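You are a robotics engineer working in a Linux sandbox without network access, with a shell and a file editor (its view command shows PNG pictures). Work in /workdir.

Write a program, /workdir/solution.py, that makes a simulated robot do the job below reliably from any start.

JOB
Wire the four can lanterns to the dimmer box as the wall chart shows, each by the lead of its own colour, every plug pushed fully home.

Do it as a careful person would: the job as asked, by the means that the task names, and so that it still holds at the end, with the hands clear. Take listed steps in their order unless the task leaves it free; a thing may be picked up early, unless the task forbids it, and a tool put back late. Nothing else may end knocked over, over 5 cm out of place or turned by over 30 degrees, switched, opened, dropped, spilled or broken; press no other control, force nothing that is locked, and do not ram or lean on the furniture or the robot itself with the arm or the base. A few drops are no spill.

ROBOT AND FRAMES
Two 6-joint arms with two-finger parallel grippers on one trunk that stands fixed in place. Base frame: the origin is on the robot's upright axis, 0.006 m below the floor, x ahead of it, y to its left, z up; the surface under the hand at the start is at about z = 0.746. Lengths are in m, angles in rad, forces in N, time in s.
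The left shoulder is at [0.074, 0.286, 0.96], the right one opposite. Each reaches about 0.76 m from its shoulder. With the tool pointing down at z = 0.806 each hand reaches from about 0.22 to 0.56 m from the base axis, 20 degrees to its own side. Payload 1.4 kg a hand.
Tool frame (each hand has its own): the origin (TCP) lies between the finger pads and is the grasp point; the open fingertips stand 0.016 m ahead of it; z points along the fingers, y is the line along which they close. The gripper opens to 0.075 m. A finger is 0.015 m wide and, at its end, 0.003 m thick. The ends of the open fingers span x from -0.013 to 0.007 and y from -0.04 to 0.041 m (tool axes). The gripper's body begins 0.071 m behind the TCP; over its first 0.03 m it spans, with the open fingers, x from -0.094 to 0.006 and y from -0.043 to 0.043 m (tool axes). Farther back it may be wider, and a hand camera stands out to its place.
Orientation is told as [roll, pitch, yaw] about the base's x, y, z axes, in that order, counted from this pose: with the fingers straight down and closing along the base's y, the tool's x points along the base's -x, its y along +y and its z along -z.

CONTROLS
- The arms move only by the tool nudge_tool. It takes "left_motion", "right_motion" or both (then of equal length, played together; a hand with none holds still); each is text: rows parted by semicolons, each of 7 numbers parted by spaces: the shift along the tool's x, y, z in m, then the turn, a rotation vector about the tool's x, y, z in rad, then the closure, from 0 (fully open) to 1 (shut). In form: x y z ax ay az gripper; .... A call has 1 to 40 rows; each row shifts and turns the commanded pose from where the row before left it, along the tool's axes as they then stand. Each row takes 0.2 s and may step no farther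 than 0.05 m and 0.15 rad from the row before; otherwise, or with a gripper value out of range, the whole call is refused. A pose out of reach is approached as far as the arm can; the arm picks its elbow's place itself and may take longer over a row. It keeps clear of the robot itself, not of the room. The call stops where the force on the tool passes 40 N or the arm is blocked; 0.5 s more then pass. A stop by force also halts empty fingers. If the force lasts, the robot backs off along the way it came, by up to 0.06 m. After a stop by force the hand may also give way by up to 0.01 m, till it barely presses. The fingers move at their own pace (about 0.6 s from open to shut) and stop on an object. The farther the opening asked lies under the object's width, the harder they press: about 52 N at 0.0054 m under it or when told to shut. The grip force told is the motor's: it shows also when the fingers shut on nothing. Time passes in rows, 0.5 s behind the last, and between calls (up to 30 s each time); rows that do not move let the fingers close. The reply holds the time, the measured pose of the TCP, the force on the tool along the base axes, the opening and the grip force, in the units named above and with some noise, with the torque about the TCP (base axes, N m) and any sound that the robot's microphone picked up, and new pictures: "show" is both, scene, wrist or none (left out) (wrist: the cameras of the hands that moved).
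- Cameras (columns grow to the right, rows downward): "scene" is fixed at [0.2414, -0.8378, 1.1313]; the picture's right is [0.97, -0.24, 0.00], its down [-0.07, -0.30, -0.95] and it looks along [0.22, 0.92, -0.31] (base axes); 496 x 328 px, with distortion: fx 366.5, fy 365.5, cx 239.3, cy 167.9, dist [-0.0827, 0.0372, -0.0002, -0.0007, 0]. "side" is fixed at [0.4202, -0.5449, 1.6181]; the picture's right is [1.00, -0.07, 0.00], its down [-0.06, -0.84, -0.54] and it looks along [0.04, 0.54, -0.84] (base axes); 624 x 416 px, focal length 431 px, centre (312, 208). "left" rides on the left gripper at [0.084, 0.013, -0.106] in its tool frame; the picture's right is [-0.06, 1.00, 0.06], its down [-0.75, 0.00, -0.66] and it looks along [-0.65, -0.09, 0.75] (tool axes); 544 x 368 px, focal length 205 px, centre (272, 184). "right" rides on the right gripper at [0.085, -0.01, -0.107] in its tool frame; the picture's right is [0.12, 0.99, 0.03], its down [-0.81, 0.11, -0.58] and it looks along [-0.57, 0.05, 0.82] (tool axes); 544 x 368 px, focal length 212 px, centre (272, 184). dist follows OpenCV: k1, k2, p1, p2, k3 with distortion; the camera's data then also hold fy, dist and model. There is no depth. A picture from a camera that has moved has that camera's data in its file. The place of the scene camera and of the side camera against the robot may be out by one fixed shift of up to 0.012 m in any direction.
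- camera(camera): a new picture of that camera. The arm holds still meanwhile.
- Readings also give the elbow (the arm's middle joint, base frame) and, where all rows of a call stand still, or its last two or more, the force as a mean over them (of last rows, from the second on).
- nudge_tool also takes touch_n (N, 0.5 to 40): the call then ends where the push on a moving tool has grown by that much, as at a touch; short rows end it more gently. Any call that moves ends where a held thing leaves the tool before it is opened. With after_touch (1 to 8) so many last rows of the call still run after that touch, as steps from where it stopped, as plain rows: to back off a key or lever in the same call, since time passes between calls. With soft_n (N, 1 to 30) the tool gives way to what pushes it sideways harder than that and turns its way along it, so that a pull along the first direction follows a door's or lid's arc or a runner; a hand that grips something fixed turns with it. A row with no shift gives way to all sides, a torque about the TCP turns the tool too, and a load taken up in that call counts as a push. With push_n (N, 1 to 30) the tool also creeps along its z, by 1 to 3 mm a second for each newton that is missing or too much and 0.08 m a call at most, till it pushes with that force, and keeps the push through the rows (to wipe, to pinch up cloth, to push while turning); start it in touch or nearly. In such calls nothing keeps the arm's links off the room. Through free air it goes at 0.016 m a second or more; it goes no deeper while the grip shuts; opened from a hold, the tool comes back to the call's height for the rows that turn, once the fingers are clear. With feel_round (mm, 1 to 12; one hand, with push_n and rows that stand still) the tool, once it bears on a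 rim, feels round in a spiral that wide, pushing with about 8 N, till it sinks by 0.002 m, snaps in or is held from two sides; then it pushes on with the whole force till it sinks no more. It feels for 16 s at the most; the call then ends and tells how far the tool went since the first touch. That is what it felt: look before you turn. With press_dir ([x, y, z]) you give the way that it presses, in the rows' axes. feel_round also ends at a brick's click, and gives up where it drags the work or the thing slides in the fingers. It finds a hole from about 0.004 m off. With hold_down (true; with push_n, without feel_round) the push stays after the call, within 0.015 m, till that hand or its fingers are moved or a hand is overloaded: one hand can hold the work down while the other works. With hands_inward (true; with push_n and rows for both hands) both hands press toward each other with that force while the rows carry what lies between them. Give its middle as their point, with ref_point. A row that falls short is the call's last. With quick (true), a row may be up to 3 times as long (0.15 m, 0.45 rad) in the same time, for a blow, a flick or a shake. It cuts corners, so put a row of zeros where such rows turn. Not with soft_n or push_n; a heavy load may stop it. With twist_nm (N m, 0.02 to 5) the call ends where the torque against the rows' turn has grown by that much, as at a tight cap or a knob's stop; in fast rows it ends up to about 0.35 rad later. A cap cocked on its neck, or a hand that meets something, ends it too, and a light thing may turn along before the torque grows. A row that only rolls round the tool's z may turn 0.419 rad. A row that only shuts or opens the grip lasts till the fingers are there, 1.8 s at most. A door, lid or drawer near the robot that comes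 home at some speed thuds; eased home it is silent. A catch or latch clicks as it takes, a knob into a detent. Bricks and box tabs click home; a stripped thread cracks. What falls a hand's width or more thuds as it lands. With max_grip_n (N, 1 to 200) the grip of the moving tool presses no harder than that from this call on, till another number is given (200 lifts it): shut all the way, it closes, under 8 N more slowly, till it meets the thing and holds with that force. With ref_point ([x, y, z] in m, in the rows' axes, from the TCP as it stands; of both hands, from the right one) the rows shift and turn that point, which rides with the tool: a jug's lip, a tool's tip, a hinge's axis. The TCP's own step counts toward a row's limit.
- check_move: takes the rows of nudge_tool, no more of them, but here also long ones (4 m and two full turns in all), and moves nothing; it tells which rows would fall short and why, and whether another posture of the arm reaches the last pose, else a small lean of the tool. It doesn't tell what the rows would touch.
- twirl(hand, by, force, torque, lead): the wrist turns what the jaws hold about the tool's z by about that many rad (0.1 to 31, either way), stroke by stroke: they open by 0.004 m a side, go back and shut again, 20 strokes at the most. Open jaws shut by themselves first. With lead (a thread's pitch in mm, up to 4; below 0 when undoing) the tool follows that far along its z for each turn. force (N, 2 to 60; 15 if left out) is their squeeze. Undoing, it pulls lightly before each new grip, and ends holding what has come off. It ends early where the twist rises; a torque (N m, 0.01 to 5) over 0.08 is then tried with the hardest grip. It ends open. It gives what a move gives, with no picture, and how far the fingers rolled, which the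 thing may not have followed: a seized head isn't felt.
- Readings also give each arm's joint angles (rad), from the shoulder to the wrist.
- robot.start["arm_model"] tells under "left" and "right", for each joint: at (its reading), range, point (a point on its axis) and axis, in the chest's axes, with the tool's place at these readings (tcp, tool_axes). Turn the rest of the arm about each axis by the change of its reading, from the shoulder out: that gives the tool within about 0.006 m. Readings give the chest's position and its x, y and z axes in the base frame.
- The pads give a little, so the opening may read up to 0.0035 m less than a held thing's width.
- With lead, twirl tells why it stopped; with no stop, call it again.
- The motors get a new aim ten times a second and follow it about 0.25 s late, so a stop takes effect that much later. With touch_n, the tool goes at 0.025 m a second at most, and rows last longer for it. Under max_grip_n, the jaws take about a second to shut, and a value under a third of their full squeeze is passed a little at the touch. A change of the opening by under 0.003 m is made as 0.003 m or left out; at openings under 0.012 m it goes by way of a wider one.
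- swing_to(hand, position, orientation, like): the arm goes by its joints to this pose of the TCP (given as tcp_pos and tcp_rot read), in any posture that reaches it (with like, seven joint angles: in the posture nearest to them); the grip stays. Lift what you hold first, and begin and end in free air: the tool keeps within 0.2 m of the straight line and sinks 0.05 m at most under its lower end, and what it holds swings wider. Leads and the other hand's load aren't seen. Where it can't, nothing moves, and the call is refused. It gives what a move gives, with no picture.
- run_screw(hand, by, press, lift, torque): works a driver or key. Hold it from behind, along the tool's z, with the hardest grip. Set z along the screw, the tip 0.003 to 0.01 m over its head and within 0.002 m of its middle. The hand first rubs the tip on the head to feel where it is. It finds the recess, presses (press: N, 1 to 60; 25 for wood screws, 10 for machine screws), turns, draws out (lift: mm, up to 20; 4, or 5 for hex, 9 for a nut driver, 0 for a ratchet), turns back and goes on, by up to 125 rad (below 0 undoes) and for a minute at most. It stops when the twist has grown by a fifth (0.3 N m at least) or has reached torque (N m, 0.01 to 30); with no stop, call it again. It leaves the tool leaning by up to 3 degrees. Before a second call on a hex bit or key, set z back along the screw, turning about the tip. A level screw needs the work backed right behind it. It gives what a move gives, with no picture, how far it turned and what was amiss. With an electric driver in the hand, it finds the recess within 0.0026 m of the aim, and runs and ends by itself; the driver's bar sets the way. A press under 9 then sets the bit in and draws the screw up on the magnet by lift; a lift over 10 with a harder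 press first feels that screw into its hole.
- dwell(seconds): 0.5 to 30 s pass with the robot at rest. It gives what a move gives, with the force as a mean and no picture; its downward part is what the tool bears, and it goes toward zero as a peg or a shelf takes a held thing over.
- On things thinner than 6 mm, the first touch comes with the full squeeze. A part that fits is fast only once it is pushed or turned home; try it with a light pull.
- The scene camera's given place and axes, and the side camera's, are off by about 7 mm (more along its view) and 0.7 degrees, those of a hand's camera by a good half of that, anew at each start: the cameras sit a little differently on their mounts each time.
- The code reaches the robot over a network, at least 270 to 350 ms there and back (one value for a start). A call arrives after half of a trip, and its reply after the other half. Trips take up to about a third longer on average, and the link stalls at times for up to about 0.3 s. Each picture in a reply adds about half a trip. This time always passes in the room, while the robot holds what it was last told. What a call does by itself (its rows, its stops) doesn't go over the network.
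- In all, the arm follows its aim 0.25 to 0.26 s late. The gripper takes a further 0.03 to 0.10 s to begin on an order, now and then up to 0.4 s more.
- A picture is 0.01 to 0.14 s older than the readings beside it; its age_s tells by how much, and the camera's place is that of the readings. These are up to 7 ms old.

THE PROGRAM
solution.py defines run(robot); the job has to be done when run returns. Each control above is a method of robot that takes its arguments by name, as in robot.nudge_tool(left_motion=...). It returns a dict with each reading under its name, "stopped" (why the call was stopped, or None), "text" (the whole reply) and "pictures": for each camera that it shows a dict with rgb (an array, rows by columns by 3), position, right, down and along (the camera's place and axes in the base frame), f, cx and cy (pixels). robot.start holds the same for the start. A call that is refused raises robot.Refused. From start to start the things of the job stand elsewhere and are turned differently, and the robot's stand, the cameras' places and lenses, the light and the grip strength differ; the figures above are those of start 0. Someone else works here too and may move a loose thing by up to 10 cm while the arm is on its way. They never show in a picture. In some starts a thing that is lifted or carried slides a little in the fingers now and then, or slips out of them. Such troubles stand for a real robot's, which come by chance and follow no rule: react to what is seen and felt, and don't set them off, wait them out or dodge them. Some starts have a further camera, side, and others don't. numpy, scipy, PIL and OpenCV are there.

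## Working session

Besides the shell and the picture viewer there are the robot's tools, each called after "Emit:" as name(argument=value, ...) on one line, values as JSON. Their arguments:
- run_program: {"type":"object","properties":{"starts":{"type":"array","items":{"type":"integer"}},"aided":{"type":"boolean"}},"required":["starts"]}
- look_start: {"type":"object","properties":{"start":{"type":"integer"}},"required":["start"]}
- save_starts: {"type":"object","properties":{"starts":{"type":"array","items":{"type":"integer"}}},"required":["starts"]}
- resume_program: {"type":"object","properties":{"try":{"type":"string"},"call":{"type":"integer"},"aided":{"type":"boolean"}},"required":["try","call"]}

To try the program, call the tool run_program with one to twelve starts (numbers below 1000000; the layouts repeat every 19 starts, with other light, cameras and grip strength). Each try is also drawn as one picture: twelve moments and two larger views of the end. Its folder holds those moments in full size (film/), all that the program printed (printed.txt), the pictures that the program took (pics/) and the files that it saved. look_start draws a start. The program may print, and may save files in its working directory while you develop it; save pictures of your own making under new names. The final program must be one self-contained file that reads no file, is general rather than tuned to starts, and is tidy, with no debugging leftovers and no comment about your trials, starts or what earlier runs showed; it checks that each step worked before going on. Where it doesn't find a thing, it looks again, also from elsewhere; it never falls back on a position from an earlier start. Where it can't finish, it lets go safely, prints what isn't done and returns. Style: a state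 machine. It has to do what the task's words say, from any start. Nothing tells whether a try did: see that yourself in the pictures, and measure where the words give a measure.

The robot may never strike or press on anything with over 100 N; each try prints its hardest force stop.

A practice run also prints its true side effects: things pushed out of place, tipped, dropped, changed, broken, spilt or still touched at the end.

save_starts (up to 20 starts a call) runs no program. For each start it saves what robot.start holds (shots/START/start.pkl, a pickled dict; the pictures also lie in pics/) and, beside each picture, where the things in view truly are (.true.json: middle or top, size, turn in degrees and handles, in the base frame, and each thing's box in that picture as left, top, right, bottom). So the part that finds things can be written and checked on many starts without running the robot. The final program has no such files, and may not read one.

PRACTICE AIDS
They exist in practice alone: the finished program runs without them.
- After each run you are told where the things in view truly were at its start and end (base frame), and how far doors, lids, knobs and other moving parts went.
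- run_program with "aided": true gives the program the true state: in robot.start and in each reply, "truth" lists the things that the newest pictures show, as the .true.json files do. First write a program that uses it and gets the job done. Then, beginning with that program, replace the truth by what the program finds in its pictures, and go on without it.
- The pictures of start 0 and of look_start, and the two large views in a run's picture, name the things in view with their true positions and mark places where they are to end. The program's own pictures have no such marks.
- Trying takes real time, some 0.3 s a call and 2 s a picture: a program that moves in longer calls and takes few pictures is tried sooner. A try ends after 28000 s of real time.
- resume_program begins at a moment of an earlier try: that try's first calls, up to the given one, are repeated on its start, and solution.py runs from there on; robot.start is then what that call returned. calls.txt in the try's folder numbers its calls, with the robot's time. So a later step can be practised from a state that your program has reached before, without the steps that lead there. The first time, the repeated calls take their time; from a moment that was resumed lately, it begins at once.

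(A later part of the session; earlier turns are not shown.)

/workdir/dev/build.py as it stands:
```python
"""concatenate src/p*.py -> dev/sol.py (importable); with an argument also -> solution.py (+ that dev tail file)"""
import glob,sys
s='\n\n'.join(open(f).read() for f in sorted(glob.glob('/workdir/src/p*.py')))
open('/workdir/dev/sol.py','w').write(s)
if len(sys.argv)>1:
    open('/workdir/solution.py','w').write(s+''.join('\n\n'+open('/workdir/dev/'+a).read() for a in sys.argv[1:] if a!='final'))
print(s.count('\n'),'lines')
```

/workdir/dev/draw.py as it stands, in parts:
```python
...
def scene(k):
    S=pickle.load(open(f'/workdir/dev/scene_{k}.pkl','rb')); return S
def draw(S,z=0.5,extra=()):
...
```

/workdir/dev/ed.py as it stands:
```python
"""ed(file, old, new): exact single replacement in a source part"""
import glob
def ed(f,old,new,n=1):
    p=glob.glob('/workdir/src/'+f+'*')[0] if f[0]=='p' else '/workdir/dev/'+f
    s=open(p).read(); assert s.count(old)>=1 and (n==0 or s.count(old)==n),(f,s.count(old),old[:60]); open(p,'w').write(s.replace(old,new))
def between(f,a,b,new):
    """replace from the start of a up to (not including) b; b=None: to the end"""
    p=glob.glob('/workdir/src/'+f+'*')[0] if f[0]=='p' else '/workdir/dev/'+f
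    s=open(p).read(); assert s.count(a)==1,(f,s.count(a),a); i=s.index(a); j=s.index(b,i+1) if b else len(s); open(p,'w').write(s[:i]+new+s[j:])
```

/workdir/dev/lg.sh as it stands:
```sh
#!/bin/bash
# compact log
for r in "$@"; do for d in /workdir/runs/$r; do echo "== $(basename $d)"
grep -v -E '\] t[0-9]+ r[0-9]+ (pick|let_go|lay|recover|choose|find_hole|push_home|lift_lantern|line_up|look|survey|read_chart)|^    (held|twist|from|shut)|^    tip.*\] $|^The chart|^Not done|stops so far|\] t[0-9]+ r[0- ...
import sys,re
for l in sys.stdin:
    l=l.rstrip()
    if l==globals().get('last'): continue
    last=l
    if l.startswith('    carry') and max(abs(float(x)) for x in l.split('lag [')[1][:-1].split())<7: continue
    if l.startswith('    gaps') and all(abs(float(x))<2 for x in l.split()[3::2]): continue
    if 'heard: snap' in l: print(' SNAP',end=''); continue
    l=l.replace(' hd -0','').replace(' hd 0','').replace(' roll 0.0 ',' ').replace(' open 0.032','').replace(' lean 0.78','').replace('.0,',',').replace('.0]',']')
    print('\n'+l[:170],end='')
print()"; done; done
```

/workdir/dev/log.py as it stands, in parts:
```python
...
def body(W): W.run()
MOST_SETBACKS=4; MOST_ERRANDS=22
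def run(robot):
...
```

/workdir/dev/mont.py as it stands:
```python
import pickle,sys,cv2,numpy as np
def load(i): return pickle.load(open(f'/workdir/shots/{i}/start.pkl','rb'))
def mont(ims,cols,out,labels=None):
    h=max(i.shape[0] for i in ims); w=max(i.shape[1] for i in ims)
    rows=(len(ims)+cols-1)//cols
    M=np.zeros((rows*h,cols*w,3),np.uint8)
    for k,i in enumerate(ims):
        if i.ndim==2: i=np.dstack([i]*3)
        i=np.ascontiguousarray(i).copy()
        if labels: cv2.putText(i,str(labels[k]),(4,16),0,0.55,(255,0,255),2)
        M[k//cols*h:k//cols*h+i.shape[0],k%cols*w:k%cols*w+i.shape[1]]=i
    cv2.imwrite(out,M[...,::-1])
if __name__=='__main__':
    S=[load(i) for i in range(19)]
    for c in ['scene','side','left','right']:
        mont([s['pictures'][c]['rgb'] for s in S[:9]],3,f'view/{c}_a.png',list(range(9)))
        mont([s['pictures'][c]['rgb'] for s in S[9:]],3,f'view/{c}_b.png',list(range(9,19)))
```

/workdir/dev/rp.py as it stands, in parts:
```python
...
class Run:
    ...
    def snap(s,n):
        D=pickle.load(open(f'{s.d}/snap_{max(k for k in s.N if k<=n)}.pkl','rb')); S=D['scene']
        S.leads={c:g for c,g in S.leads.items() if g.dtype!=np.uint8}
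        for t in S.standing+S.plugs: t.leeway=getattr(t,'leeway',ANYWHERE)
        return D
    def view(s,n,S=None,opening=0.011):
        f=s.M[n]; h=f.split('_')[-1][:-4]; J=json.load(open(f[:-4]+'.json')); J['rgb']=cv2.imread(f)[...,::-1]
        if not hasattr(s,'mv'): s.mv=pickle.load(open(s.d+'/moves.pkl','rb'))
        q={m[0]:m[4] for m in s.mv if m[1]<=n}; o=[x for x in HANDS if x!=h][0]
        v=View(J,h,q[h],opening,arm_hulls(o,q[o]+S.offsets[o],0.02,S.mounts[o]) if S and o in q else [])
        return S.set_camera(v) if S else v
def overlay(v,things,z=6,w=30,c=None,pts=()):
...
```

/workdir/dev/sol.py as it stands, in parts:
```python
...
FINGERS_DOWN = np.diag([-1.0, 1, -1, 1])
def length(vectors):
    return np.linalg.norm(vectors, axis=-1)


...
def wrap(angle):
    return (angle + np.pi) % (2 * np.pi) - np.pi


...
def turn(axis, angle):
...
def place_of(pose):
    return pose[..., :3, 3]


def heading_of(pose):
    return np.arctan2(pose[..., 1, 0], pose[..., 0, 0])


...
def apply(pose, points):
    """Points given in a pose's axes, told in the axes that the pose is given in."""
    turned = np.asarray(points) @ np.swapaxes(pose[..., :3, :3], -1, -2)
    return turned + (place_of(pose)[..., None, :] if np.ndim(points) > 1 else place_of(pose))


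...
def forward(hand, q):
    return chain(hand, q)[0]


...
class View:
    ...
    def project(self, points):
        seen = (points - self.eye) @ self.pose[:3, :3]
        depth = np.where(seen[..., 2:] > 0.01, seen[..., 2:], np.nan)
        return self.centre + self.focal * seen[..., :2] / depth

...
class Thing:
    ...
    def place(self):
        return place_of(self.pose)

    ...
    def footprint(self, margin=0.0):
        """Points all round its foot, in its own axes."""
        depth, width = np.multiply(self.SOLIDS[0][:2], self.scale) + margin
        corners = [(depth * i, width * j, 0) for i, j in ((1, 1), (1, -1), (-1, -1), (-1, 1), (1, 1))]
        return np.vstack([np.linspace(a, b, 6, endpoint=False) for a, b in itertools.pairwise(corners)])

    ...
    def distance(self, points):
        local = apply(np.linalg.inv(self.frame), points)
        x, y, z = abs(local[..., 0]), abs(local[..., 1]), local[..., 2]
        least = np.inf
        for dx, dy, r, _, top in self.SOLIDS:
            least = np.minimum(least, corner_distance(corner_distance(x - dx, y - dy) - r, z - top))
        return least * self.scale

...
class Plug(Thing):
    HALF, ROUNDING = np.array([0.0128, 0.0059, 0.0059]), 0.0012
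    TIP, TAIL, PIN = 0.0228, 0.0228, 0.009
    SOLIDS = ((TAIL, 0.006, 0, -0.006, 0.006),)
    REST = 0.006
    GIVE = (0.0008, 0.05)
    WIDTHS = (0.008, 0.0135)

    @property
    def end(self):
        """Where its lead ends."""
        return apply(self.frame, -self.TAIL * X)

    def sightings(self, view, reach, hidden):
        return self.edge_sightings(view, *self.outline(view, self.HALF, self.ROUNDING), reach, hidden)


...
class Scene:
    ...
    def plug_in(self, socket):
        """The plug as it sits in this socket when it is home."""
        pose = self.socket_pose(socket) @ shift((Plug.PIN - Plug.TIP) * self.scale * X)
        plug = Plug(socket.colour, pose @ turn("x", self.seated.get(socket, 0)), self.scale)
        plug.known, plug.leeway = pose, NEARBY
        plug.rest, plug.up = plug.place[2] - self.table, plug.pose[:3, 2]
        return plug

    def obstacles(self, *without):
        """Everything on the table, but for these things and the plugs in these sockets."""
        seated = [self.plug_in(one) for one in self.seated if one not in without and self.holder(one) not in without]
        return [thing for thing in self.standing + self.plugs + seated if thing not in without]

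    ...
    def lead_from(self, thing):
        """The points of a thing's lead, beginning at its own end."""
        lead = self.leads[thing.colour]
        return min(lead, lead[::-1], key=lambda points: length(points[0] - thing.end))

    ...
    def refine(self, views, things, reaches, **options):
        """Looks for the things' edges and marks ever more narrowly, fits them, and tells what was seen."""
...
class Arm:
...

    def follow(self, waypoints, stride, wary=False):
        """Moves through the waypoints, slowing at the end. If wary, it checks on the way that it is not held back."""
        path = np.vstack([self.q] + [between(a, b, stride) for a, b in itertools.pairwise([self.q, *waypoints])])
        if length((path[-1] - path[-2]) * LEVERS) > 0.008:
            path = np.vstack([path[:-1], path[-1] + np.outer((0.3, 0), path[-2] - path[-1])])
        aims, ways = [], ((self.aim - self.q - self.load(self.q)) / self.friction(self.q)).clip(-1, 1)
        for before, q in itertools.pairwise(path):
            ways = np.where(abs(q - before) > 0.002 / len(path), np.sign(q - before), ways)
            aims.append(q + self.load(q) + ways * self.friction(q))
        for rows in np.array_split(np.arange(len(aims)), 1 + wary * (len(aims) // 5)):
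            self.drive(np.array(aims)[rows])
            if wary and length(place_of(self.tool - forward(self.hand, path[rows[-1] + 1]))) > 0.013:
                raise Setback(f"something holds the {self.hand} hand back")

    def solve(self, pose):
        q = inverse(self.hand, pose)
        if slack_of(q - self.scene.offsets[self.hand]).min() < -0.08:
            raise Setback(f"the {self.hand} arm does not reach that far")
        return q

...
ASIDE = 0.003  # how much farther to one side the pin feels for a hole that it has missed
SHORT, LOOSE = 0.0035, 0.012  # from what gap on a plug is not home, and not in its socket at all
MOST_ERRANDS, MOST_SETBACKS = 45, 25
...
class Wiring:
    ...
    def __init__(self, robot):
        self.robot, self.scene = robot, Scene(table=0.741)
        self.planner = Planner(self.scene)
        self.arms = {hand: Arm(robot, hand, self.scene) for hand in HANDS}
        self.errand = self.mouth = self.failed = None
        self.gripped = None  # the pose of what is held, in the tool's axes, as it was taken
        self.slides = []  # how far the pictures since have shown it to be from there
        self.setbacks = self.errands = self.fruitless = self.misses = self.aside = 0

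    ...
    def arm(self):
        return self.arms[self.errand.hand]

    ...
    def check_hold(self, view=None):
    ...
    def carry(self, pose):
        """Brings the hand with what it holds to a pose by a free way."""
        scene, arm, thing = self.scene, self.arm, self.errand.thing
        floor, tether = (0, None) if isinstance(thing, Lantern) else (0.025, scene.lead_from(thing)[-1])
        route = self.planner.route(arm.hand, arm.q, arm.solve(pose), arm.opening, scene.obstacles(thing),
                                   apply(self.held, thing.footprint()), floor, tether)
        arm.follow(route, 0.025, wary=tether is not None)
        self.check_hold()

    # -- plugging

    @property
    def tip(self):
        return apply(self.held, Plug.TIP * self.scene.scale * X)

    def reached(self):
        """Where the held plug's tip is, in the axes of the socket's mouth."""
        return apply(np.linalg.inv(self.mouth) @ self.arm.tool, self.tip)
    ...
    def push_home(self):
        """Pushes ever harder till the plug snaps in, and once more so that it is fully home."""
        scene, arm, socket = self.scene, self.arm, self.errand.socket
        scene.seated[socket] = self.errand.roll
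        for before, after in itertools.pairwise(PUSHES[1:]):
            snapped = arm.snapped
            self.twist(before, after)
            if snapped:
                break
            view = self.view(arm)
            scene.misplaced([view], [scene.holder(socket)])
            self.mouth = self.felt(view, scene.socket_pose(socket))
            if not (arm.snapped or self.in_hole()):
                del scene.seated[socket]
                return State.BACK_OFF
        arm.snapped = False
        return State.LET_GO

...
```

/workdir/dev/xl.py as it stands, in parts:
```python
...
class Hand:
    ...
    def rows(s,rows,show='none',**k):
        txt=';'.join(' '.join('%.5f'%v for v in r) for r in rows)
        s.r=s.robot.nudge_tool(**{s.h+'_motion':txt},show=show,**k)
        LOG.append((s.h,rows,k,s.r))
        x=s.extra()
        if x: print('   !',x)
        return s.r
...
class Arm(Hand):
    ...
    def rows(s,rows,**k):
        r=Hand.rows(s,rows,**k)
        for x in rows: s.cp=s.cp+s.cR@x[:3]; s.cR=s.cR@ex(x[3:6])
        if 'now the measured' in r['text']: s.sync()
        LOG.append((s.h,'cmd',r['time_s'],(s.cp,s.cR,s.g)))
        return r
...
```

Emit:
run_program(starts=[194,195,196,202,206,208,191,198], aided=true)

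```text
start 194: the program ran to its end; ended at 1190 s after 487 calls; force stops 0; side effects: none; picture: runs/036_start194/film.png
truly, at the start (base frame, m): green lead middle [0.356, -0.007, 0.745]; green plug middle [0.336, 0.206, 0.748], turned -68.0 degrees; green plug middle [0.397, -0.213, 0.748], turned -41.0 degrees; red lead middle [0.406, -0.07, 0.745]; red plug middle [0.493, 0.126, 0.748], turned -138.0 degrees; red plug middle [0.319, -0.274, 0.748], turned -87.0 degrees; blue lead middle [0.471, -0.007, 0.744]; blue plug middle [0.442, 0.221, 0.748], turned 169.0 degrees; blue plug middle [0.5, -0.234, 0.748], turned -84.0 degrees; yellow lead middle [0.486, -0.195, 0.744]; yellow plug middle [0.532, 0.029, 0.748], turned 73.0 degrees; yellow plug middle [0.442, -0.421, 0.748], turned 177.0 degrees; dimmer box middle [0.528, -0.107, 0.782], turned -100.0 degrees; green can lantern middle [0.602, -0.301, 0.823], turned -92.0 degrees; blue can lantern middle [0.535, -0.443, 0.823], turned -101.0 degrees; red can lantern middle [0.599, 0.177, 0.823], turned -96.0 degrees
truly, at the end (base frame, m): green lead middle [0.423, -0.178, 0.759]; green plug middle [0.495, -0.046, 0.781], turned 74.0 degrees; green plug middle [0.549, -0.301, 0.779], turned 169.0 degrees; red lead middle [0.416, 0.069, 0.758]; red plug middle [0.546, 0.183, 0.779], turned -47.0 degrees; red plug middle [0.485, -0.08, 0.781], turned 89.0 degrees; blue lead middle [0.4, -0.231, 0.752]; blue plug middle [0.475, -0.113, 0.782], turned -139.0 degrees; blue plug middle [0.369, -0.432, 0.75], turned 157.0 degrees; yellow lead middle [0.466, -0.136, 0.75]; yellow plug middle [0.517, 0.022, 0.749], turned -74.0 degrees; yellow plug middle [0.465, -0.148, 0.782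], turned 45.0 degrees; blue can lantern middle [0.535, -0.443, 0.823], turned -101.0 degrees; green can lantern middle [0.602, -0.302, 0.823], turned -91.0 degrees; red can lantern middle [0.599, 0.177, 0.823], turned -96.0 degrees
seated 6 errands 12 setbacks 4

start 195: the program ran to its end; ended at 791 s after 315 calls; force stops 0; side effects: none; picture: runs/036_start195/film.png
truly, at the start (base frame, m): green lead middle [0.233, -0.012, 0.749]; green plug middle [0.251, 0.195, 0.753], turned -71.0 degrees; green plug middle [0.263, -0.228, 0.753], turned 82.0 degrees; red lead middle [0.336, -0.114, 0.749]; red plug middle [0.292, 0.093, 0.753], turned -71.0 degrees; red plug middle [0.325, -0.324, 0.753], turned -124.0 degrees; blue lead middle [0.465, 0.033, 0.749]; blue plug middle [0.449, 0.262, 0.753], turned 95.0 degrees; blue plug middle [0.48, -0.196, 0.753], turned 89.0 degrees; yellow lead middle [0.402, -0.2, 0.749]; yellow plug middle [0.412, 0.011, 0.753], turned 177.0 degrees; yellow plug middle [0.503, -0.386, 0.753], turned 51.0 degrees; yellow can lantern middle [0.472, 0.16, 0.831], turned -85.0 degrees; dimmer box middle [0.514, -0.042, 0.785], turned -86.0 degrees; blue can lantern middle [0.521, -0.285, 0.829], turned -32.0 degrees; red can lantern middle [0.613, 0.106, 0.829], turned -47.0 degrees
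truly, at the end (base frame, m): green lead middle [0.336, -0.058, 0.756]; green plug middle [0.525, 0.002, 0.784], turned -33.0 degrees; green plug middle [0.262, -0.237, 0.753], turned 179.0 degrees; red lead middle [0.401, 0.022, 0.757]; red plug middle [0.27, 0.137, 0.753], turned 90.0 degrees; red plug middle [0.522, -0.035, 0.784], turned 172.0 degrees; blue lead middle [0.482, 0.039, 0.75]; blue plug middle [0.449, 0.262, 0.753], turned 1.0 degrees; blue plug middle [0.479, -0.188, 0.753], turned -171.0 degrees; yellow lead middle [0.367, 0.002, 0.762]; yellow plug middle [0.362, 0.184, 0.784], turned 22.0 degrees; yellow plug middle [0.526, -0.107, 0.784], turned -166.0 degrees; yellow can lantern middle [0.375, 0.237, 0.829], turned -14.0 degrees; blue can lantern middle [0.521, -0.285, 0.829], turned -32.0 degrees
CRASH
seated 4 errands 7 setbacks 0

start 196: the program ran to its end; ended at 212 s after 82 calls; force stops 0; side effects: none; picture: runs/036_start196/film.png
truly, at the start (base frame, m): green lead middle [0.29, -0.053, 0.746]; green plug middle [0.339, 0.138, 0.75], turned -106.0 degrees; green plug middle [0.32, -0.241, 0.75], turned -69.0 degrees; red lead middle [0.388, 0.053, 0.746]; red plug middle [0.425, 0.265, 0.75], turned -137.0 degrees; red plug middle [0.355, -0.16, 0.75], turned -45.0 degrees; blue lead middle [0.432, 0.016, 0.746]; blue plug middle [0.495, 0.233, 0.75], turned 115.0 degrees; blue plug middle [0.413, -0.213, 0.75], turned 133.0 degrees; yellow lead middle [0.493, -0.074, 0.746]; yellow plug middle [0.502, 0.155, 0.75], turned -133.0 degrees; yellow plug middle [0.448, -0.28, 0.75], turned -91.0 degrees; green can lantern middle [0.565, -0.185, 0.83], turned -44.0 degrees; yellow can lantern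 middle [0.569, 0.187, 0.83], turned -89.0 degrees; red can lantern middle [0.546, 0.333, 0.83], turned -103.0 degrees; blue can lantern middle [0.541, -0.346, 0.83], turned -116.0 degrees
truly, at the end (base frame, m): green lead middle [0.29, -0.053, 0.746]; green plug middle [0.339, 0.138, 0.75], turned -106.0 degrees; green plug middle [0.32, -0.241, 0.75], turned -69.0 degrees; red lead middle [0.388, 0.053, 0.746]; red plug middle [0.425, 0.265, 0.75], turned -137.0 degrees; red plug middle [0.355, -0.16, 0.75], turned -45.0 degrees; blue lead middle [0.432, 0.016, 0.746]; blue plug middle [0.495, 0.233, 0.75], turned 115.0 degrees; blue plug middle [0.413, -0.213, 0.75], turned 133.0 degrees; yellow lead middle [0.493, -0.074, 0.746]; yellow plug middle [0.502, 0.155, 0.75], turned -132.0 degrees; yellow plug middle [0.448, -0.28, 0.75], turned -91.0 degrees; blue can lantern middle [0.541, -0.346, 0.83], turned -116.0 degrees; red can lantern middle [0.546, 0.333, 0.83], turned -103.0 degrees; yellow can lantern middle [0.569, 0.187, 0.83], turned -89.0 degrees; green can lantern middle [0.653, -0.266, 0.83], turned -118.0 degrees
CRASH
seated 0 errands 1 setbacks 0

start 202: the program ran to its end; ended at 205 s after 82 calls; force stops 0; side effects: none; picture: runs/036_start202/film.png
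truly, at the start (base frame, m): green lead middle [0.221, -0.106, 0.744]; green plug middle [0.24, 0.112, 0.747], turned -99.0 degrees; green plug middle [0.23, -0.319, 0.747], turned -72.0 degrees; red lead middle [0.27, -0.166, 0.744]; red plug middle [0.304, 0.051, 0.747], turned -72.0 degrees; red plug middle [0.342, -0.373, 0.747], turned -70.0 degrees; blue lead middle [0.393, 0.09, 0.744]; blue plug middle [0.364, 0.299, 0.747], turned -67.0 degrees; blue plug middle [0.354, -0.112, 0.747], turned -75.0 degrees; yellow lead middle [0.417, -0.011, 0.745]; yellow plug middle [0.417, 0.206, 0.748], turned -111.0 degrees; yellow plug middle [0.395, -0.223, 0.747], turned -151.0 degrees; green can lantern middle [0.508, -0.263, 0.827], turned -78.0 degrees; yellow can lantern middle [0.497, 0.096, 0.827], turned -79.0 degrees; dimmer box middle [0.558, -0.101, 0.781], turned -51.0 degrees; red can lantern middle [0.642, 0.119, 0.827], turned -105.0 degrees
truly, at the end (base frame, m): green lead middle [0.221, -0.106, 0.744]; green plug middle [0.24, 0.112, 0.747], turned -99.0 degrees; green plug middle [0.23, -0.319, 0.747], turned -72.0 degrees; red lead middle [0.27, -0.166, 0.744]; red plug middle [0.304, 0.051, 0.747], turned -72.0 degrees; red plug middle [0.342, -0.373, 0.747], turned -70.0 degrees; blue lead middle [0.393, 0.09, 0.744]; blue plug middle [0.364, 0.299, 0.747], turned -67.0 degrees; blue plug middle [0.354, -0.112, 0.747], turned -75.0 degrees; yellow lead middle [0.417, -0.011, 0.745]; yellow plug middle [0.417, 0.206, 0.748], turned -111.0 degrees; yellow plug middle [0.395, -0.223, 0.747], turned -151.0 degrees; green can lantern middle [0.508, -0.263, 0.827], turned -78.0 degrees; blue can lantern middle [0.672, -0.299, 0.827], turned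 -85.0 degrees
CRASH
seated 0 errands 1 setbacks 0

start 206: the program ran to its end; ended at 202 s after 82 calls; force stops 0; side effects: none; picture: runs/036_start206/film.png
truly, at the start (base frame, m): green lead middle [0.301, 0.067, 0.747]; green plug middle [0.27, 0.281, 0.751], turned -40.0 degrees; green plug middle [0.286, -0.139, 0.751], turned -151.0 degrees; red lead middle [0.386, -0.017, 0.747]; red plug middle [0.388, 0.208, 0.751], turned -63.0 degrees; red plug middle [0.3, -0.211, 0.751], turned -89.0 degrees; blue lead middle [0.428, 0.122, 0.749]; blue plug middle [0.439, 0.33, 0.751], turned -17.0 degrees; blue plug middle [0.457, -0.085, 0.752], turned -68.0 degrees; yellow lead middle [0.433, -0.034, 0.749]; yellow plug middle [0.44, 0.148, 0.751], turned 137.0 degrees; yellow plug middle [0.433, -0.209, 0.751], turned -65.0 degrees; green can lantern middle [0.515, -0.117, 0.832], turned -94.0 degrees; yellow can lantern middle [0.534, 0.203, 0.832], turned -95.0 degrees; dimmer box middle [0.58, 0.043, 0.785], turned -62.0 degrees; red can lantern middle [0.566, 0.367, 0.832], turned -99.0 degrees
truly, at the end (base frame, m): green lead middle [0.301, 0.067, 0.747]; green plug middle [0.27, 0.281, 0.751], turned -40.0 degrees; green plug middle [0.286, -0.139, 0.751], turned -151.0 degrees; red lead middle [0.386, -0.017, 0.747]; red plug middle [0.388, 0.208, 0.751], turned -67.0 degrees; red plug middle [0.3, -0.211, 0.751], turned -87.0 degrees; blue lead middle [0.428, 0.122, 0.749]; blue plug middle [0.439, 0.33, 0.751], turned -17.0 degrees; blue plug middle [0.457, -0.085, 0.752], turned -69.0 degrees; yellow lead middle [0.433, -0.034, 0.749]; yellow plug middle [0.44, 0.148, 0.751], turned 149.0 degrees; yellow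 plug middle [0.433, -0.21, 0.751], turned -67.0 degrees; red can lantern middle [0.566, 0.367, 0.832], turned -99.0 degrees; green can lantern middle [0.524, -0.151, 0.832], turned -95.0 degrees; yellow can lantern middle [0.534, 0.203, 0.832], turned -95.0 degrees
CRASH
seated 0 errands 1 setbacks 0

start 208: the program ran to its end; ended at 255 s after 94 calls; force stops 0; side effects: none; picture: runs/036_start208/film.png
truly, at the start (base frame, m): green lead middle [0.297, -0.048, 0.734]; green plug middle [0.327, 0.172, 0.737], turned -35.0 degrees; green plug middle [0.247, -0.247, 0.737], turned 163.0 degrees; red lead middle [0.312, -0.172, 0.734]; red plug middle [0.397, -0.015, 0.737], turned 154.0 degrees; red plug middle [0.304, -0.391, 0.737], turned -28.0 degrees; blue lead middle [0.401, -0.072, 0.734]; blue plug middle [0.377, 0.119, 0.737], turned -120.0 degrees; blue plug middle [0.396, -0.279, 0.737], turned -26.0 degrees; yellow lead middle [0.48, -0.096, 0.734]; yellow plug middle [0.539, 0.118, 0.737], turned -119.0 degrees; yellow plug middle [0.42, -0.313, 0.737], turned -52.0 degrees; blue can lantern middle [0.542, -0.277, 0.812], turned -74.0 degrees; dimmer box middle [0.51, -0.106, 0.77], turned -100.0 degrees; yellow can lantern middle [0.569, 0.04, 0.812], turned -98.0 degrees; green can lantern middle [0.637, -0.151, 0.812], turned -23.0 degrees
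truly, at the end (base frame, m): green lead middle [0.297, -0.048, 0.734]; green plug middle [0.327, 0.172, 0.737], turned -35.0 degrees; green plug middle [0.247, -0.247, 0.737], turned 163.0 degrees; red lead middle [0.312, -0.172, 0.734]; red plug middle [0.397, -0.015, 0.737], turned 154.0 degrees; red plug middle [0.304, -0.391, 0.737], turned -28.0 degrees; blue lead middle [0.401, -0.072, 0.734]; blue plug middle [0.377, 0.119, 0.737], turned -120.0 degrees; blue plug middle [0.396, -0.279, 0.737], turned -26.0 degrees; yellow lead middle [0.48, -0.096, 0.734]; yellow plug middle [0.539, 0.118, 0.737], turned -119.0 degrees; yellow plug middle [0.42, -0.313, 0.737], turned -52.0 degrees; blue can lantern middle [0.542, -0.277, 0.812], turned -74.0 degrees; red can lantern middle [0.453, 0.164, 0.812], turned -89.0 degrees; dimmer box middle [0.51, -0.106, 0.77], turned -100.0 degrees
CRASH
seated 0 errands 1 setbacks 0

start 191: the program ran to its end; ended at 747 s after 297 calls; force stops 0; side effects: none; picture: runs/036_start191/film.png
truly, at the start (base frame, m): green lead middle [0.257, 0.048, 0.751]; green plug middle [0.324, 0.247, 0.754], turned -136.0 degrees; green plug middle [0.299, -0.153, 0.754], turned -46.0 degrees; red lead middle [0.48, 0.104, 0.753]; red plug middle [0.431, 0.297, 0.754], turned -90.0 degrees; red plug middle [0.478, -0.11, 0.755], turned -100.0 degrees; blue lead middle [0.466, 0.157, 0.753]; blue plug middle [0.47, 0.371, 0.754], turned 11.0 degrees; blue plug middle [0.38, -0.045, 0.754], turned 160.0 degrees; yellow lead middle [0.449, -0.016, 0.752]; yellow plug middle [0.491, 0.209, 0.755], turned -109.0 degrees; yellow plug middle [0.428, -0.244, 0.754], turned 13.0 degrees; yellow can lantern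 middle [0.55, 0.232, 0.831], turned -75.0 degrees; dimmer box middle [0.551, 0.04, 0.787], turned -108.0 degrees; blue can lantern middle [0.611, -0.256, 0.831], turned -126.0 degrees; green can lantern middle [0.638, -0.092, 0.831], turned -95.0 degrees
truly, at the end (base frame, m): green lead middle [0.339, 0.039, 0.758]; green plug middle [0.511, 0.113, 0.787], turned 69.0 degrees; green plug middle [0.297, -0.155, 0.754], turned -38.0 degrees; red lead middle [0.471, 0.106, 0.754]; red plug middle [0.429, 0.299, 0.754], turned -63.0 degrees; red plug middle [0.412, -0.089, 0.757], turned 163.0 degrees; blue lead middle [0.459, 0.16, 0.753]; blue plug middle [0.47, 0.371, 0.754], turned 29.0 degrees; blue plug middle [0.349, -0.026, 0.754], turned 142.0 degrees; yellow lead middle [0.411, 0.062, 0.769]; yellow plug middle [0.497, 0.217, 0.787], turned -74.0 degrees; yellow plug middle [0.475, 0.009, 0.788], turned 75.0 degrees; yellow can lantern middle [0.55, 0.232, 0.831], turned -75.0 degrees; blue can lantern middle [0.611, -0.256, 0.831], turned -126.0 degrees; red can lantern middle [0.662, 0.333, 0.831], turned -67.0 degrees
seated 3 errands 7 setbacks 4

start 198: the program ran to its end; ended at 194 s after 81 calls; force stops 0; side effects: none; picture: runs/036_start198/film.png
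truly, at the start (base frame, m): green lead middle [0.262, 0.014, 0.735]; green plug middle [0.357, 0.199, 0.739], turned -120.0 degrees; green plug middle [0.295, -0.195, 0.739], turned -53.0 degrees; red lead middle [0.408, -0.096, 0.735]; red plug middle [0.389, 0.121, 0.739], turned 60.0 degrees; red plug middle [0.468, -0.302, 0.739], turned 11.0 degrees; blue lead middle [0.371, -0.038, 0.737]; blue plug middle [0.388, 0.17, 0.739], turned -39.0 degrees; blue plug middle [0.352, -0.251, 0.739], turned 110.0 degrees; yellow lead middle [0.462, -0.119, 0.735]; yellow plug middle [0.425, 0.107, 0.739], turned -100.0 degrees; yellow plug middle [0.499, -0.345, 0.739], turned -98.0 degrees; red can lantern middle [0.445, 0.248, 0.814], turned -94.0 degrees; green can lantern middle [0.608, -0.221, 0.814], turned -86.0 degrees; dimmer box middle [0.555, -0.049, 0.77], turned -41.0 degrees; blue can lantern middle [0.589, -0.358, 0.814], turned -43.0 degrees
truly, at the end (base frame, m): green lead middle [0.262, 0.014, 0.735]; green plug middle [0.357, 0.199, 0.739], turned -120.0 degrees; green plug middle [0.295, -0.195, 0.739], turned -53.0 degrees; red lead middle [0.408, -0.096, 0.735]; red plug middle [0.389, 0.121, 0.739], turned 60.0 degrees; red plug middle [0.468, -0.302, 0.739], turned 11.0 degrees; blue lead middle [0.371, -0.038, 0.737]; blue plug middle [0.388, 0.17, 0.739], turned -39.0 degrees; blue plug middle [0.352, -0.251, 0.739], turned 110.0 degrees; yellow lead middle [0.462, -0.119, 0.735]; yellow plug middle [0.425, 0.107, 0.739], turned -100.0 degrees; yellow plug middle [0.499, -0.345, 0.739], turned -98.0 degrees; red can lantern middle [0.459, 0.251, 0.814], turned -69.0 degrees; blue can lantern middle [0.589, -0.358, 0.814], turned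 -43.0 degrees; green can lantern middle [0.608, -0.221, 0.814], turned -86.0 degrees
CRASH
seated 0 errands 1 setbacks 0
```

```bash
cd /workdir; dev/lg.sh '036_*' | cut -c1-130
```

```text
== 036_start191

 => 58 left red lantern [661 283] 47 -> ([661, 328], 23) cost 1.85 lean 1.00 hd -45 open 0.075
 => 84 right green plug [319 245] 80 -> gB cost 1.03 lean 0.86 roll 0.25 SNAP
 => 127 right yellow plug [ 422 -245] -94 -> yB cost 1.06 open 0.034 skew [0.  0.  0.2] SNAP
 => 169 left yellow plug [484 209] 79 -> yL cost 0.73 lean 0.86 open 0.021 SNAP
 => 213 left red plug [ 473 -111] -102 -> rB cost 1.28 open 0.034 skew [0.  0.  0.2]
LINE_UP: something holds the left hand back
LAY: something holds the left hand back
 => 245 left red plug [413 -95] -106 -> rB cost 1.13 lean 0.70
PICK: the red plug is not in the hand
 => 270 left red plug [411 -93] -107 -> rB cost 1.62 lean 0.70
PICK: the red plug is not in the hand
[295] t744 r1111 finish
== 036_start194

 => 58 right yellow lantern [690 -67] -5 -> ([675, -22], -29) cost 1.71 lean 1.00 hd 45 open 0.075
 => 84 right yellow plug [ 456 -415] -98 -> yB cost 1.06 SNAP
 => 126 right green plug [339 208] 66 -> gB cost 1.13 SNAP
 => 169 right green plug [ 428 -227] -80 -> gL cost 0.31 SNAP
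 => 215 left red plug [501 133] 92 -> rL cost 1.32 open 0.034 skew [ 0.   0.  -0.4] SNAP
 => 267 left red plug [ 334 -165] -105 -> rB cost 0.38 SNAP
 => 312 right blue plug [444 223] 98 -> bB cost 1.43 open 0.034 skew [ 0.   0.  -0.2] SNAP
 => 357 right blue plug [ 512 -229] -81 -> ([400, -440], -109) cost 1.62 lean 0.20
 => 385 right blue plug [ 395 -434] -104 -> bL cost 0.45
PICK: the blue plug is not in the hand
 => 410 right blue plug [ 392 -433] -107 -> bL cost 0.95
PICK: the blue plug is not in the hand
 => 435 right blue plug [ 389 -432] -108 -> bL cost 1.46
PICK: the blue plug is not in the hand
 => 460 right blue plug [ 386 -430] -110 -> bL cost 1.98
PICK: the blue plug is not in the hand
[485] t1187 r2040 finish
== 036_start195

 => 58 left red lantern [614 127] 45 -> ([629, 127], -51) cost 9.36 lean 1.00 hd -15 open 0.075
 => 84 right green lantern [ 664 -135] -54 -> ([679, -180], -6) cost 4.63 lean 1.15 hd 60 open 0.075
 => 110 left yellow lantern [469 176] 7 -> ([369, 246], 79) cost 2.37 lean 0.80 hd -45 open 0.075
 => 136 right yellow plug [416  22] 84 -> yL cost 0.17 SNAP
 => 181 right green plug [250 205] 123 -> gB cost 1.07 SNAP
 => 224 left yellow plug [ 454 -232] -70 -> yB cost 1.09 SNAP
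 => 265 right red plug [ 340 -320] -73 -> rB cost 1.10
Traceback (most recent call last):
  File "solution.py", line 2099, in run
    try: W=Wiring(Spy(robot)); body(W)
                               ~~~~^^^
  File "solution.py", line 2094, in body
    def body(W): W.run()
                 ~~~~~^^
  File "solution.py", line 1664, in run
    state = getattr(self, state.name.lower())()
  File "solution.py", line 2048, in g
    r=f(self,*a,**k)
  File "solution.py", line 1843, in look
    moved, gaps = scene.update(views, scene.standing), scene.gaps(views)
                  ~~~~~~~~~~~~^^^^^^^^^^^^^^^^^^^^^^^
  File "solution.py", line 2049, in g
    if after: after(self,r,b,*a,**k)
              ~~~~~^^^^^^^^^^^^^^^^^
  File "solution.py", line 2087, in upd
    if o or r: print('    update',len(views),o,[t.colour for t in r])
                                                                  ^
TypeError: 'numpy.bool' object is not iterable
== 036_start196

 => 58 right green lantern [ 568 -183] 46 -> ([668, -253], -26) cost 6.88 lean 1.00 open 0.075
    carry [66] lag [-6.9  0.5 -8.8]
Traceback (most recent call last):
  File "solution.py", line 2099, in run
    try: W=Wiring(Spy(robot)); body(W)
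                               ~~~~^^^
  File "solution.py", line 2094, in body
    def body(W): W.run()
                 ~~~~~^^
  File "solution.py", line 1664, in run
    state = getattr(self, state.name.lower())()
  File "solution.py", line 2048, in g
    r=f(self,*a,**k)
  File "solution.py", line 1843, in look
    moved, gaps = scene.update(views, scene.standing), scene.gaps(views)
                  ~~~~~~~~~~~~^^^^^^^^^^^^^^^^^^^^^^^
  File "solution.py", line 2049, in g
    if after: after(self,r,b,*a,**k)
              ~~~~~^^^^^^^^^^^^^^^^^
  File "solution.py", line 2087, in upd
    if o or r: print('    update',len(views),o,[t.colour for t in r])
                                                                  ^
TypeError: 'numpy.bool' object is not iterable
== 036_start198

 => 57 left red lantern [457 233] -5 -> ([472, 233], 19) cost 1.06 lean 0.80 hd -60 open 0.075
    carry [65] lag [ 1.7 -1.8  8.3]
Traceback (most recent call last):
  File "solution.py", line 2099, in run
    try: W=Wiring(Spy(robot)); body(W)
                               ~~~~^^^
  File "solution.py", line 2094, in body
    def body(W): W.run()
                 ~~~~~^^
  File "solution.py", line 1664, in run
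    state = getattr(self, state.name.lower())()
  File "solution.py", line 2048, in g
    r=f(self,*a,**k)
  File "solution.py", line 1843, in look
    moved, gaps = scene.update(views, scene.standing), scene.gaps(views)
                  ~~~~~~~~~~~~^^^^^^^^^^^^^^^^^^^^^^^
  File "solution.py", line 2049, in g
    if after: after(self,r,b,*a,**k)
              ~~~~~^^^^^^^^^^^^^^^^^
  File "solution.py", line 2087, in upd
    if o or r: print('    update',len(views),o,[t.colour for t in r])
                                                                  ^
TypeError: 'numpy.bool' object is not iterable
== 036_start202

 => 58 left yellow lantern [500  83] 9 -> ([500, 38], 9) cost 7.09 lean 0.80 hd -90 open 0.075
Traceback (most recent call last):
  File "solution.py", line 2099, in run
    try: W=Wiring(Spy(robot)); body(W)
                               ~~~~^^^
  File "solution.py", line 2094, in body
    def body(W): W.run()
                 ~~~~~^^
  File "solution.py", line 1664, in run
    state = getattr(self, state.name.lower())()
  File "solution.py", line 2048, in g
    r=f(self,*a,**k)
  File "solution.py", line 1843, in look
    moved, gaps = scene.update(views, scene.standing), scene.gaps(views)
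                  ~~~~~~~~~~~~^^^^^^^^^^^^^^^^^^^^^^^
  File "solution.py", line 2049, in g
    if after: after(self,r,b,*a,**k)
              ~~~~~^^^^^^^^^^^^^^^^^
  File "solution.py", line 2087, in upd
    if o or r: print('    update',len(views),o,[t.colour for t in r])
                                                                  ^
TypeError: 'numpy.bool' object is not iterable
== 036_start206

 => 58 right green lantern [ 509 -133] -6 -> ([524, -163], -6) cost 1.51 lean 0.80 hd -30 open 0.075
Traceback (most recent call last):
  File "solution.py", line 2099, in run
    try: W=Wiring(Spy(robot)); body(W)
                               ~~~~^^^
  File "solution.py", line 2094, in body
    def body(W): W.run()
                 ~~~~~^^
  File "solution.py", line 1664, in run
    state = getattr(self, state.name.lower())()
  File "solution.py", line 2048, in g
    r=f(self,*a,**k)
  File "solution.py", line 1843, in look
    moved, gaps = scene.update(views, scene.standing), scene.gaps(views)
                  ~~~~~~~~~~~~^^^^^^^^^^^^^^^^^^^^^^^
  File "solution.py", line 2049, in g
    if after: after(self,r,b,*a,**k)
              ~~~~~^^^^^^^^^^^^^^^^^
  File "solution.py", line 2087, in upd
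    if o or r: print('    update',len(views),o,[t.colour for t in r])
                                                                  ^
TypeError: 'numpy.bool' object is not iterable
== 036_start208

 => 70 right red lantern [676 -33] 0 -> ([456, 157], 0) cost 7.30 lean 1.00 hd 30 open 0.075
Traceback (most recent call last):
  File "solution.py", line 2099, in run
    try: W=Wiring(Spy(robot)); body(W)
                               ~~~~^^^
  File "solution.py", line 2094, in body
    def body(W): W.run()
                 ~~~~~^^
  File "solution.py", line 1664, in run
    state = getattr(self, state.name.lower())()
  File "solution.py", line 2048, in g
    r=f(self,*a,**k)
  File "solution.py", line 1843, in look
    moved, gaps = scene.update(views, scene.standing), scene.gaps(views)
                  ~~~~~~~~~~~~^^^^^^^^^^^^^^^^^^^^^^^
  File "solution.py", line 2049, in g
    if after: after(self,r,b,*a,**k)
              ~~~~~^^^^^^^^^^^^^^^^^
  File "solution.py", line 2087, in upd
    if o or r: print('    update',len(views),o,[t.colour for t in r])
                                                                  ^
TypeError: 'numpy.bool' object is not iterable
```

```bash
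cd /workdir/dev; python3 - <<'E'
from ed import *
ed('log.py',"o,[t.colour for t in r])","o,r)")
ed('log.py',"        if after: after(self,r,b,*a,**k)\n","        try: after and after(self,r,b,*a,**k)\n        except Exception as e: print('hook error',name,e)\n")
ed('lg.sh',"|^Not done|","|^Not done|^  File|^ +[~^]|^    (try:|def |state =|r=f)|")
E
cat > /tmp/a.py <<'E'
import sys; sys.path.insert(0,'/workdir/dev')
from rp import *
I=[];L=[]
for r,h,ns in (('036_start191','left',(213,245,270)),('036_start194','right',(385,410))):
    R=Run(r)
    for n in ns:
        print(n,[(m[1],m[6],m[7].tolist()) for m in R.mv if m[0]==h and n+3<m[1]<n+(16 if n==213 else 7)])
        D=R.snap(n+6); S=D['scene']; v=R.view(n+3,S,.032); p=D['errand'].thing; S.refine([v],[*S.standing,p],(.008,.004))
        I.append(overlay(v,[p],z=4,w=40,c=v.project(p.place))); L.append(n)
mont(I,5,'../view/a.png',L)
E
python3 /tmp/a.py
```

```text
213 [(217, 0.034, [-0.9, 2.1, 3.8]), (218, 0.0109, [-1.6, 0.5, 3.4]), (219, 0.0109, [-0.3, 0.7, -2.7]), (221, 0.0109, [8.3, -2.2, -4.2]), (222, 0.0109, [0.3, 0.3, -1.0]), (224, 0.0109, [-4.1, 3.6, -0.6]), (225, 0.0109, [-3.1, 7.0, -2.1]), (226, 0.0109, [1.0, 0.5, -0.1]), (228, 0.0109, [0.0, 0.7, 4.6])]/workdir/dev/rp.py:26: RuntimeWarning: invalid value encountered in cast
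  c=np.round(v.project(apply(v.tool,0.012*Z)) if c is None else c).astype(int); lo=c-w
/workdir/dev/rp.py:27: RuntimeWarning: overflow encountered in scalar add
  im=cv2.resize(np.clip(v.image,0,255).astype(np.uint8)[lo[1]:lo[1]+2*w,lo[0]:lo[0]+2*w],None,fx=z,fy=z,interpolation=cv2.INTER_CUBIC)
Traceback (most recent call last):
  File "/tmp/a.py", line 9, in <module>
    I.append(overlay(v,[p],z=4,w=40,c=v.project(p.place))); L.append(n)
             ~~~~~~~^^^^^^^^^^^^^^^^^^^^^^^^^^^^^^^^^^^^^
  File "/workdir/dev/rp.py", line 27, in overlay
    im=cv2.resize(np.clip(v.image,0,255).astype(np.uint8)[lo[1]:lo[1]+2*w,lo[0]:lo[0]+2*w],None,fx=z,fy=z,interpolation=cv2.INTER_CUBIC)
cv2.error: OpenCV(4.12.0) /io/opencv/modules/imgproc/src/resize.cpp:4208: error: (-215:Assertion failed) !ssize.empty() in function 'resize'
```

View /workdir/view/a.png

```text
The path /workdir/view/a.png does not exist. Please provide a valid path.
```

```bash
cd /workdir/dev; cat > /tmp/a.py <<'E'
import sys; sys.path.insert(0,'/workdir/dev')
from rp import *
from draw import draw
I=[];L=[]
for r,h,c,xy,ns in (('036_start191','left','red',(.43,-.1),(213,245,270)),('036_start194','right','blue',(.39,-.43),(385,410))):
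    R=Run(r)
    for n in ns:
        print(n,[(m[1],m[6]) for m in R.mv if m[0]==h and n+3<m[1]<n+7])
        D=R.snap(n); S=D['scene']; v=R.view(n+3,S,.032); p=min((p for p in S.plugs if p.colour==c),key=lambda p:length(p.place[:2]-xy)); S.refine([v],[*S.standing,p],(.008,.004))
        I.append(overlay(v,[p],z=4,w=40,c=v.project(p.place))); L.append(n)
        if n==213:
            for m in R.mv:
                if m[0]==h and 218<m[1]<229: print(m[1],*[place_of(forward(h,x+S.offsets[h]))*1000 for x in m[4:6]],round(np.degrees(heading_of(forward(h,m[4])@FINGERS_DOWN))))
R=Run('036_start191')
I+=[draw(R.snap(n)['scene'])[10:330,100:420] for n in (213,245)]+[cv2.imread(R.M[220])[::-1,::-1,::-1][48:,112:432]]; L+=[213,245,220]
mont(I,4,'../view/a.png',L)
E
python3 /tmp/a.py
```

```text
213 [(217, 0.034), (218, 0.0109), (219, 0.0109)]
219 [468.5 -98.6 812. ] [ 477.5 -107.7  844.9] -88
221 [434.  -88.5 812.1] [ 426.6 -106.8  838.6] -87
222 [435.5 -86.4 810.1] [434.  -88.5 812.1] -87
224 [423.1 -82.7 804.7] [417.5 -88.  804.1] -98
225 [416.7 -89.4 802.6] [ 397.7 -110.8  809.4] -109
226 [419.2 -86.9 801.5] [416.7 -89.4 802.6] -109
228 [418.3 -88.9 767.2] [412.2 -85.2 744.9] -109
245 [(249, 0.032), (250, 0.0158), (251, 0.0158)]
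270 [(274, 0.0317), (275, 0.0158), (276, 0.0158)]
385 [(389, 0.0317), (390, 0.0155)]
410 [(414, 0.0324), (415, 0.0155)]
```

View /workdir/view/a.png

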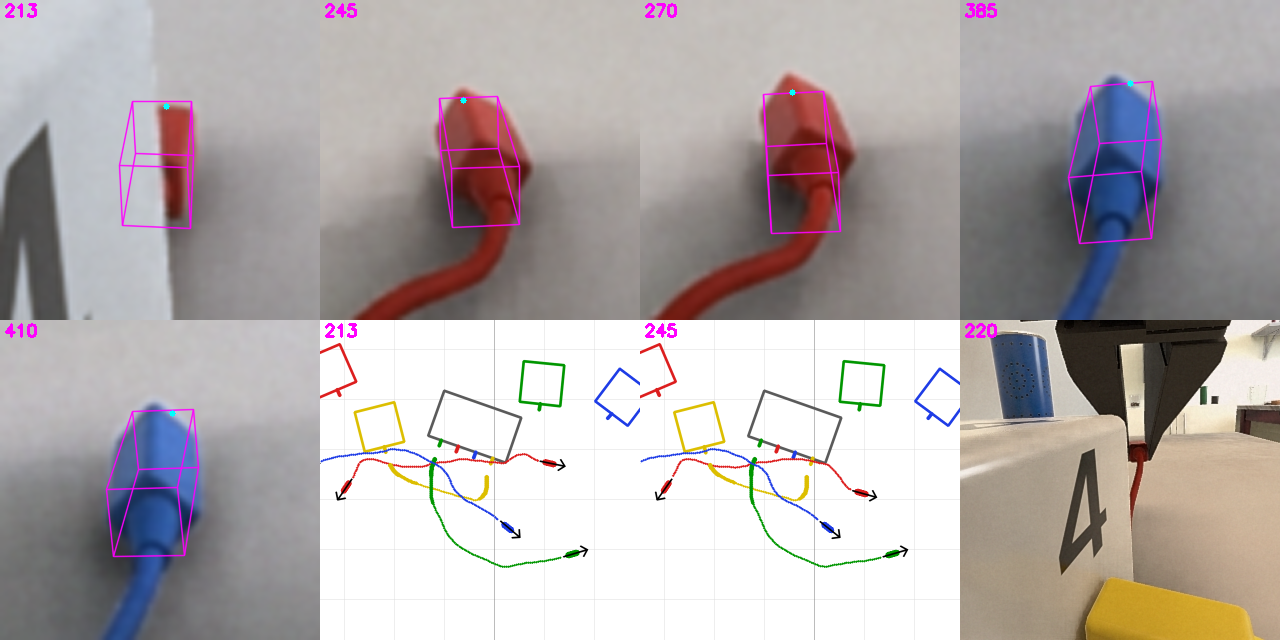

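```bash
cd /workdir/dev; python3 - <<'E'
from ed import *
ed('p3',"    WIDTHS = (0.008, 0.0135)\n","    WIDTHS = (0.008, 0.0175)\n    ON_EDGE = 0.014  # from this width on it is held by two edges\n")
ed('p7',"scene.seated[socket] = self.errand.roll\n","scene.seated[socket] = self.errand.roll + np.pi / 4 * (arm.opening > Plug.ON_EDGE)\n")
ed('p4',"""pose @ turn("x", self.seated.get(socket, 0)), self.scale)""","""pose @ turn("x", wrap(4 * self.seated.get(socket, 0)) / 4), self.scale)""")
ed('p5','''    def follow(self, waypoints, stride, wary=False):
        """Moves through the waypoints, slowing at the end. If wary, it checks on the way that it is not held back."""''','''    def follow(self, waypoints, stride, lag=None):
        """Moves through the waypoints, slowing at the end. It gives up where the hand is held back by over the lag."""''')
ed('p5',"1 + wary * (len(aims) // 5))","1 + len(aims) // 5 if lag else 1)")
ed('p5',"if wary and length(place_of(self.tool - forward(self.hand, path[rows[-1] + 1]))) > 0.013:","if lag and length(place_of(self.tool - forward(self.hand, path[rows[-1] + 1]))) > lag:")
between('p7','        floor, tether = (0, None)','    # -- plugging','''        floor, tether, lag = 0, None, None
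        if not isinstance(thing, Lantern):
            lead = scene.lead_from(thing)
            tugs = self.snags[thing.colour] + 2 * (scene.box.distance(lead).min() < 0.004)
            floor, tether, lag = 0.025, lead[-1], LAG * min(1 + tugs, 4)
        route = self.planner.route(arm.hand, arm.q, arm.solve(pose), arm.opening, scene.obstacles(thing),
                                   apply(self.held, thing.footprint()), floor, tether)
        self.snags[thing.colour] += 1
        arm.follow(route, 0.025, lag)
        self.snags[thing.colour] -= 1
        self.check_hold()

''')
ed('p7','''        """Brings the hand with what it holds to a pose by a free way."""''','''        """Brings what is held to a pose by a free way. A lead that has snagged or lies under the box gets a tug."""''')
ed('p7',"SHORT, LOOSE =","LAG = 0.015  # how far a lead may hold the hand back before it counts as snagged\nSHORT, LOOSE =")
ed('p7',"        self.setbacks = self.errands","        self.snags = Counter()\n        self.setbacks = self.errands")
ed('log.py',"MOST_SETBACKS=4; MOST_ERRANDS=22","MOST_SETBACKS=5; MOST_ERRANDS=20")
E
cd ..; python3 dev/build.py log.py
```

```text
2034 lines
```

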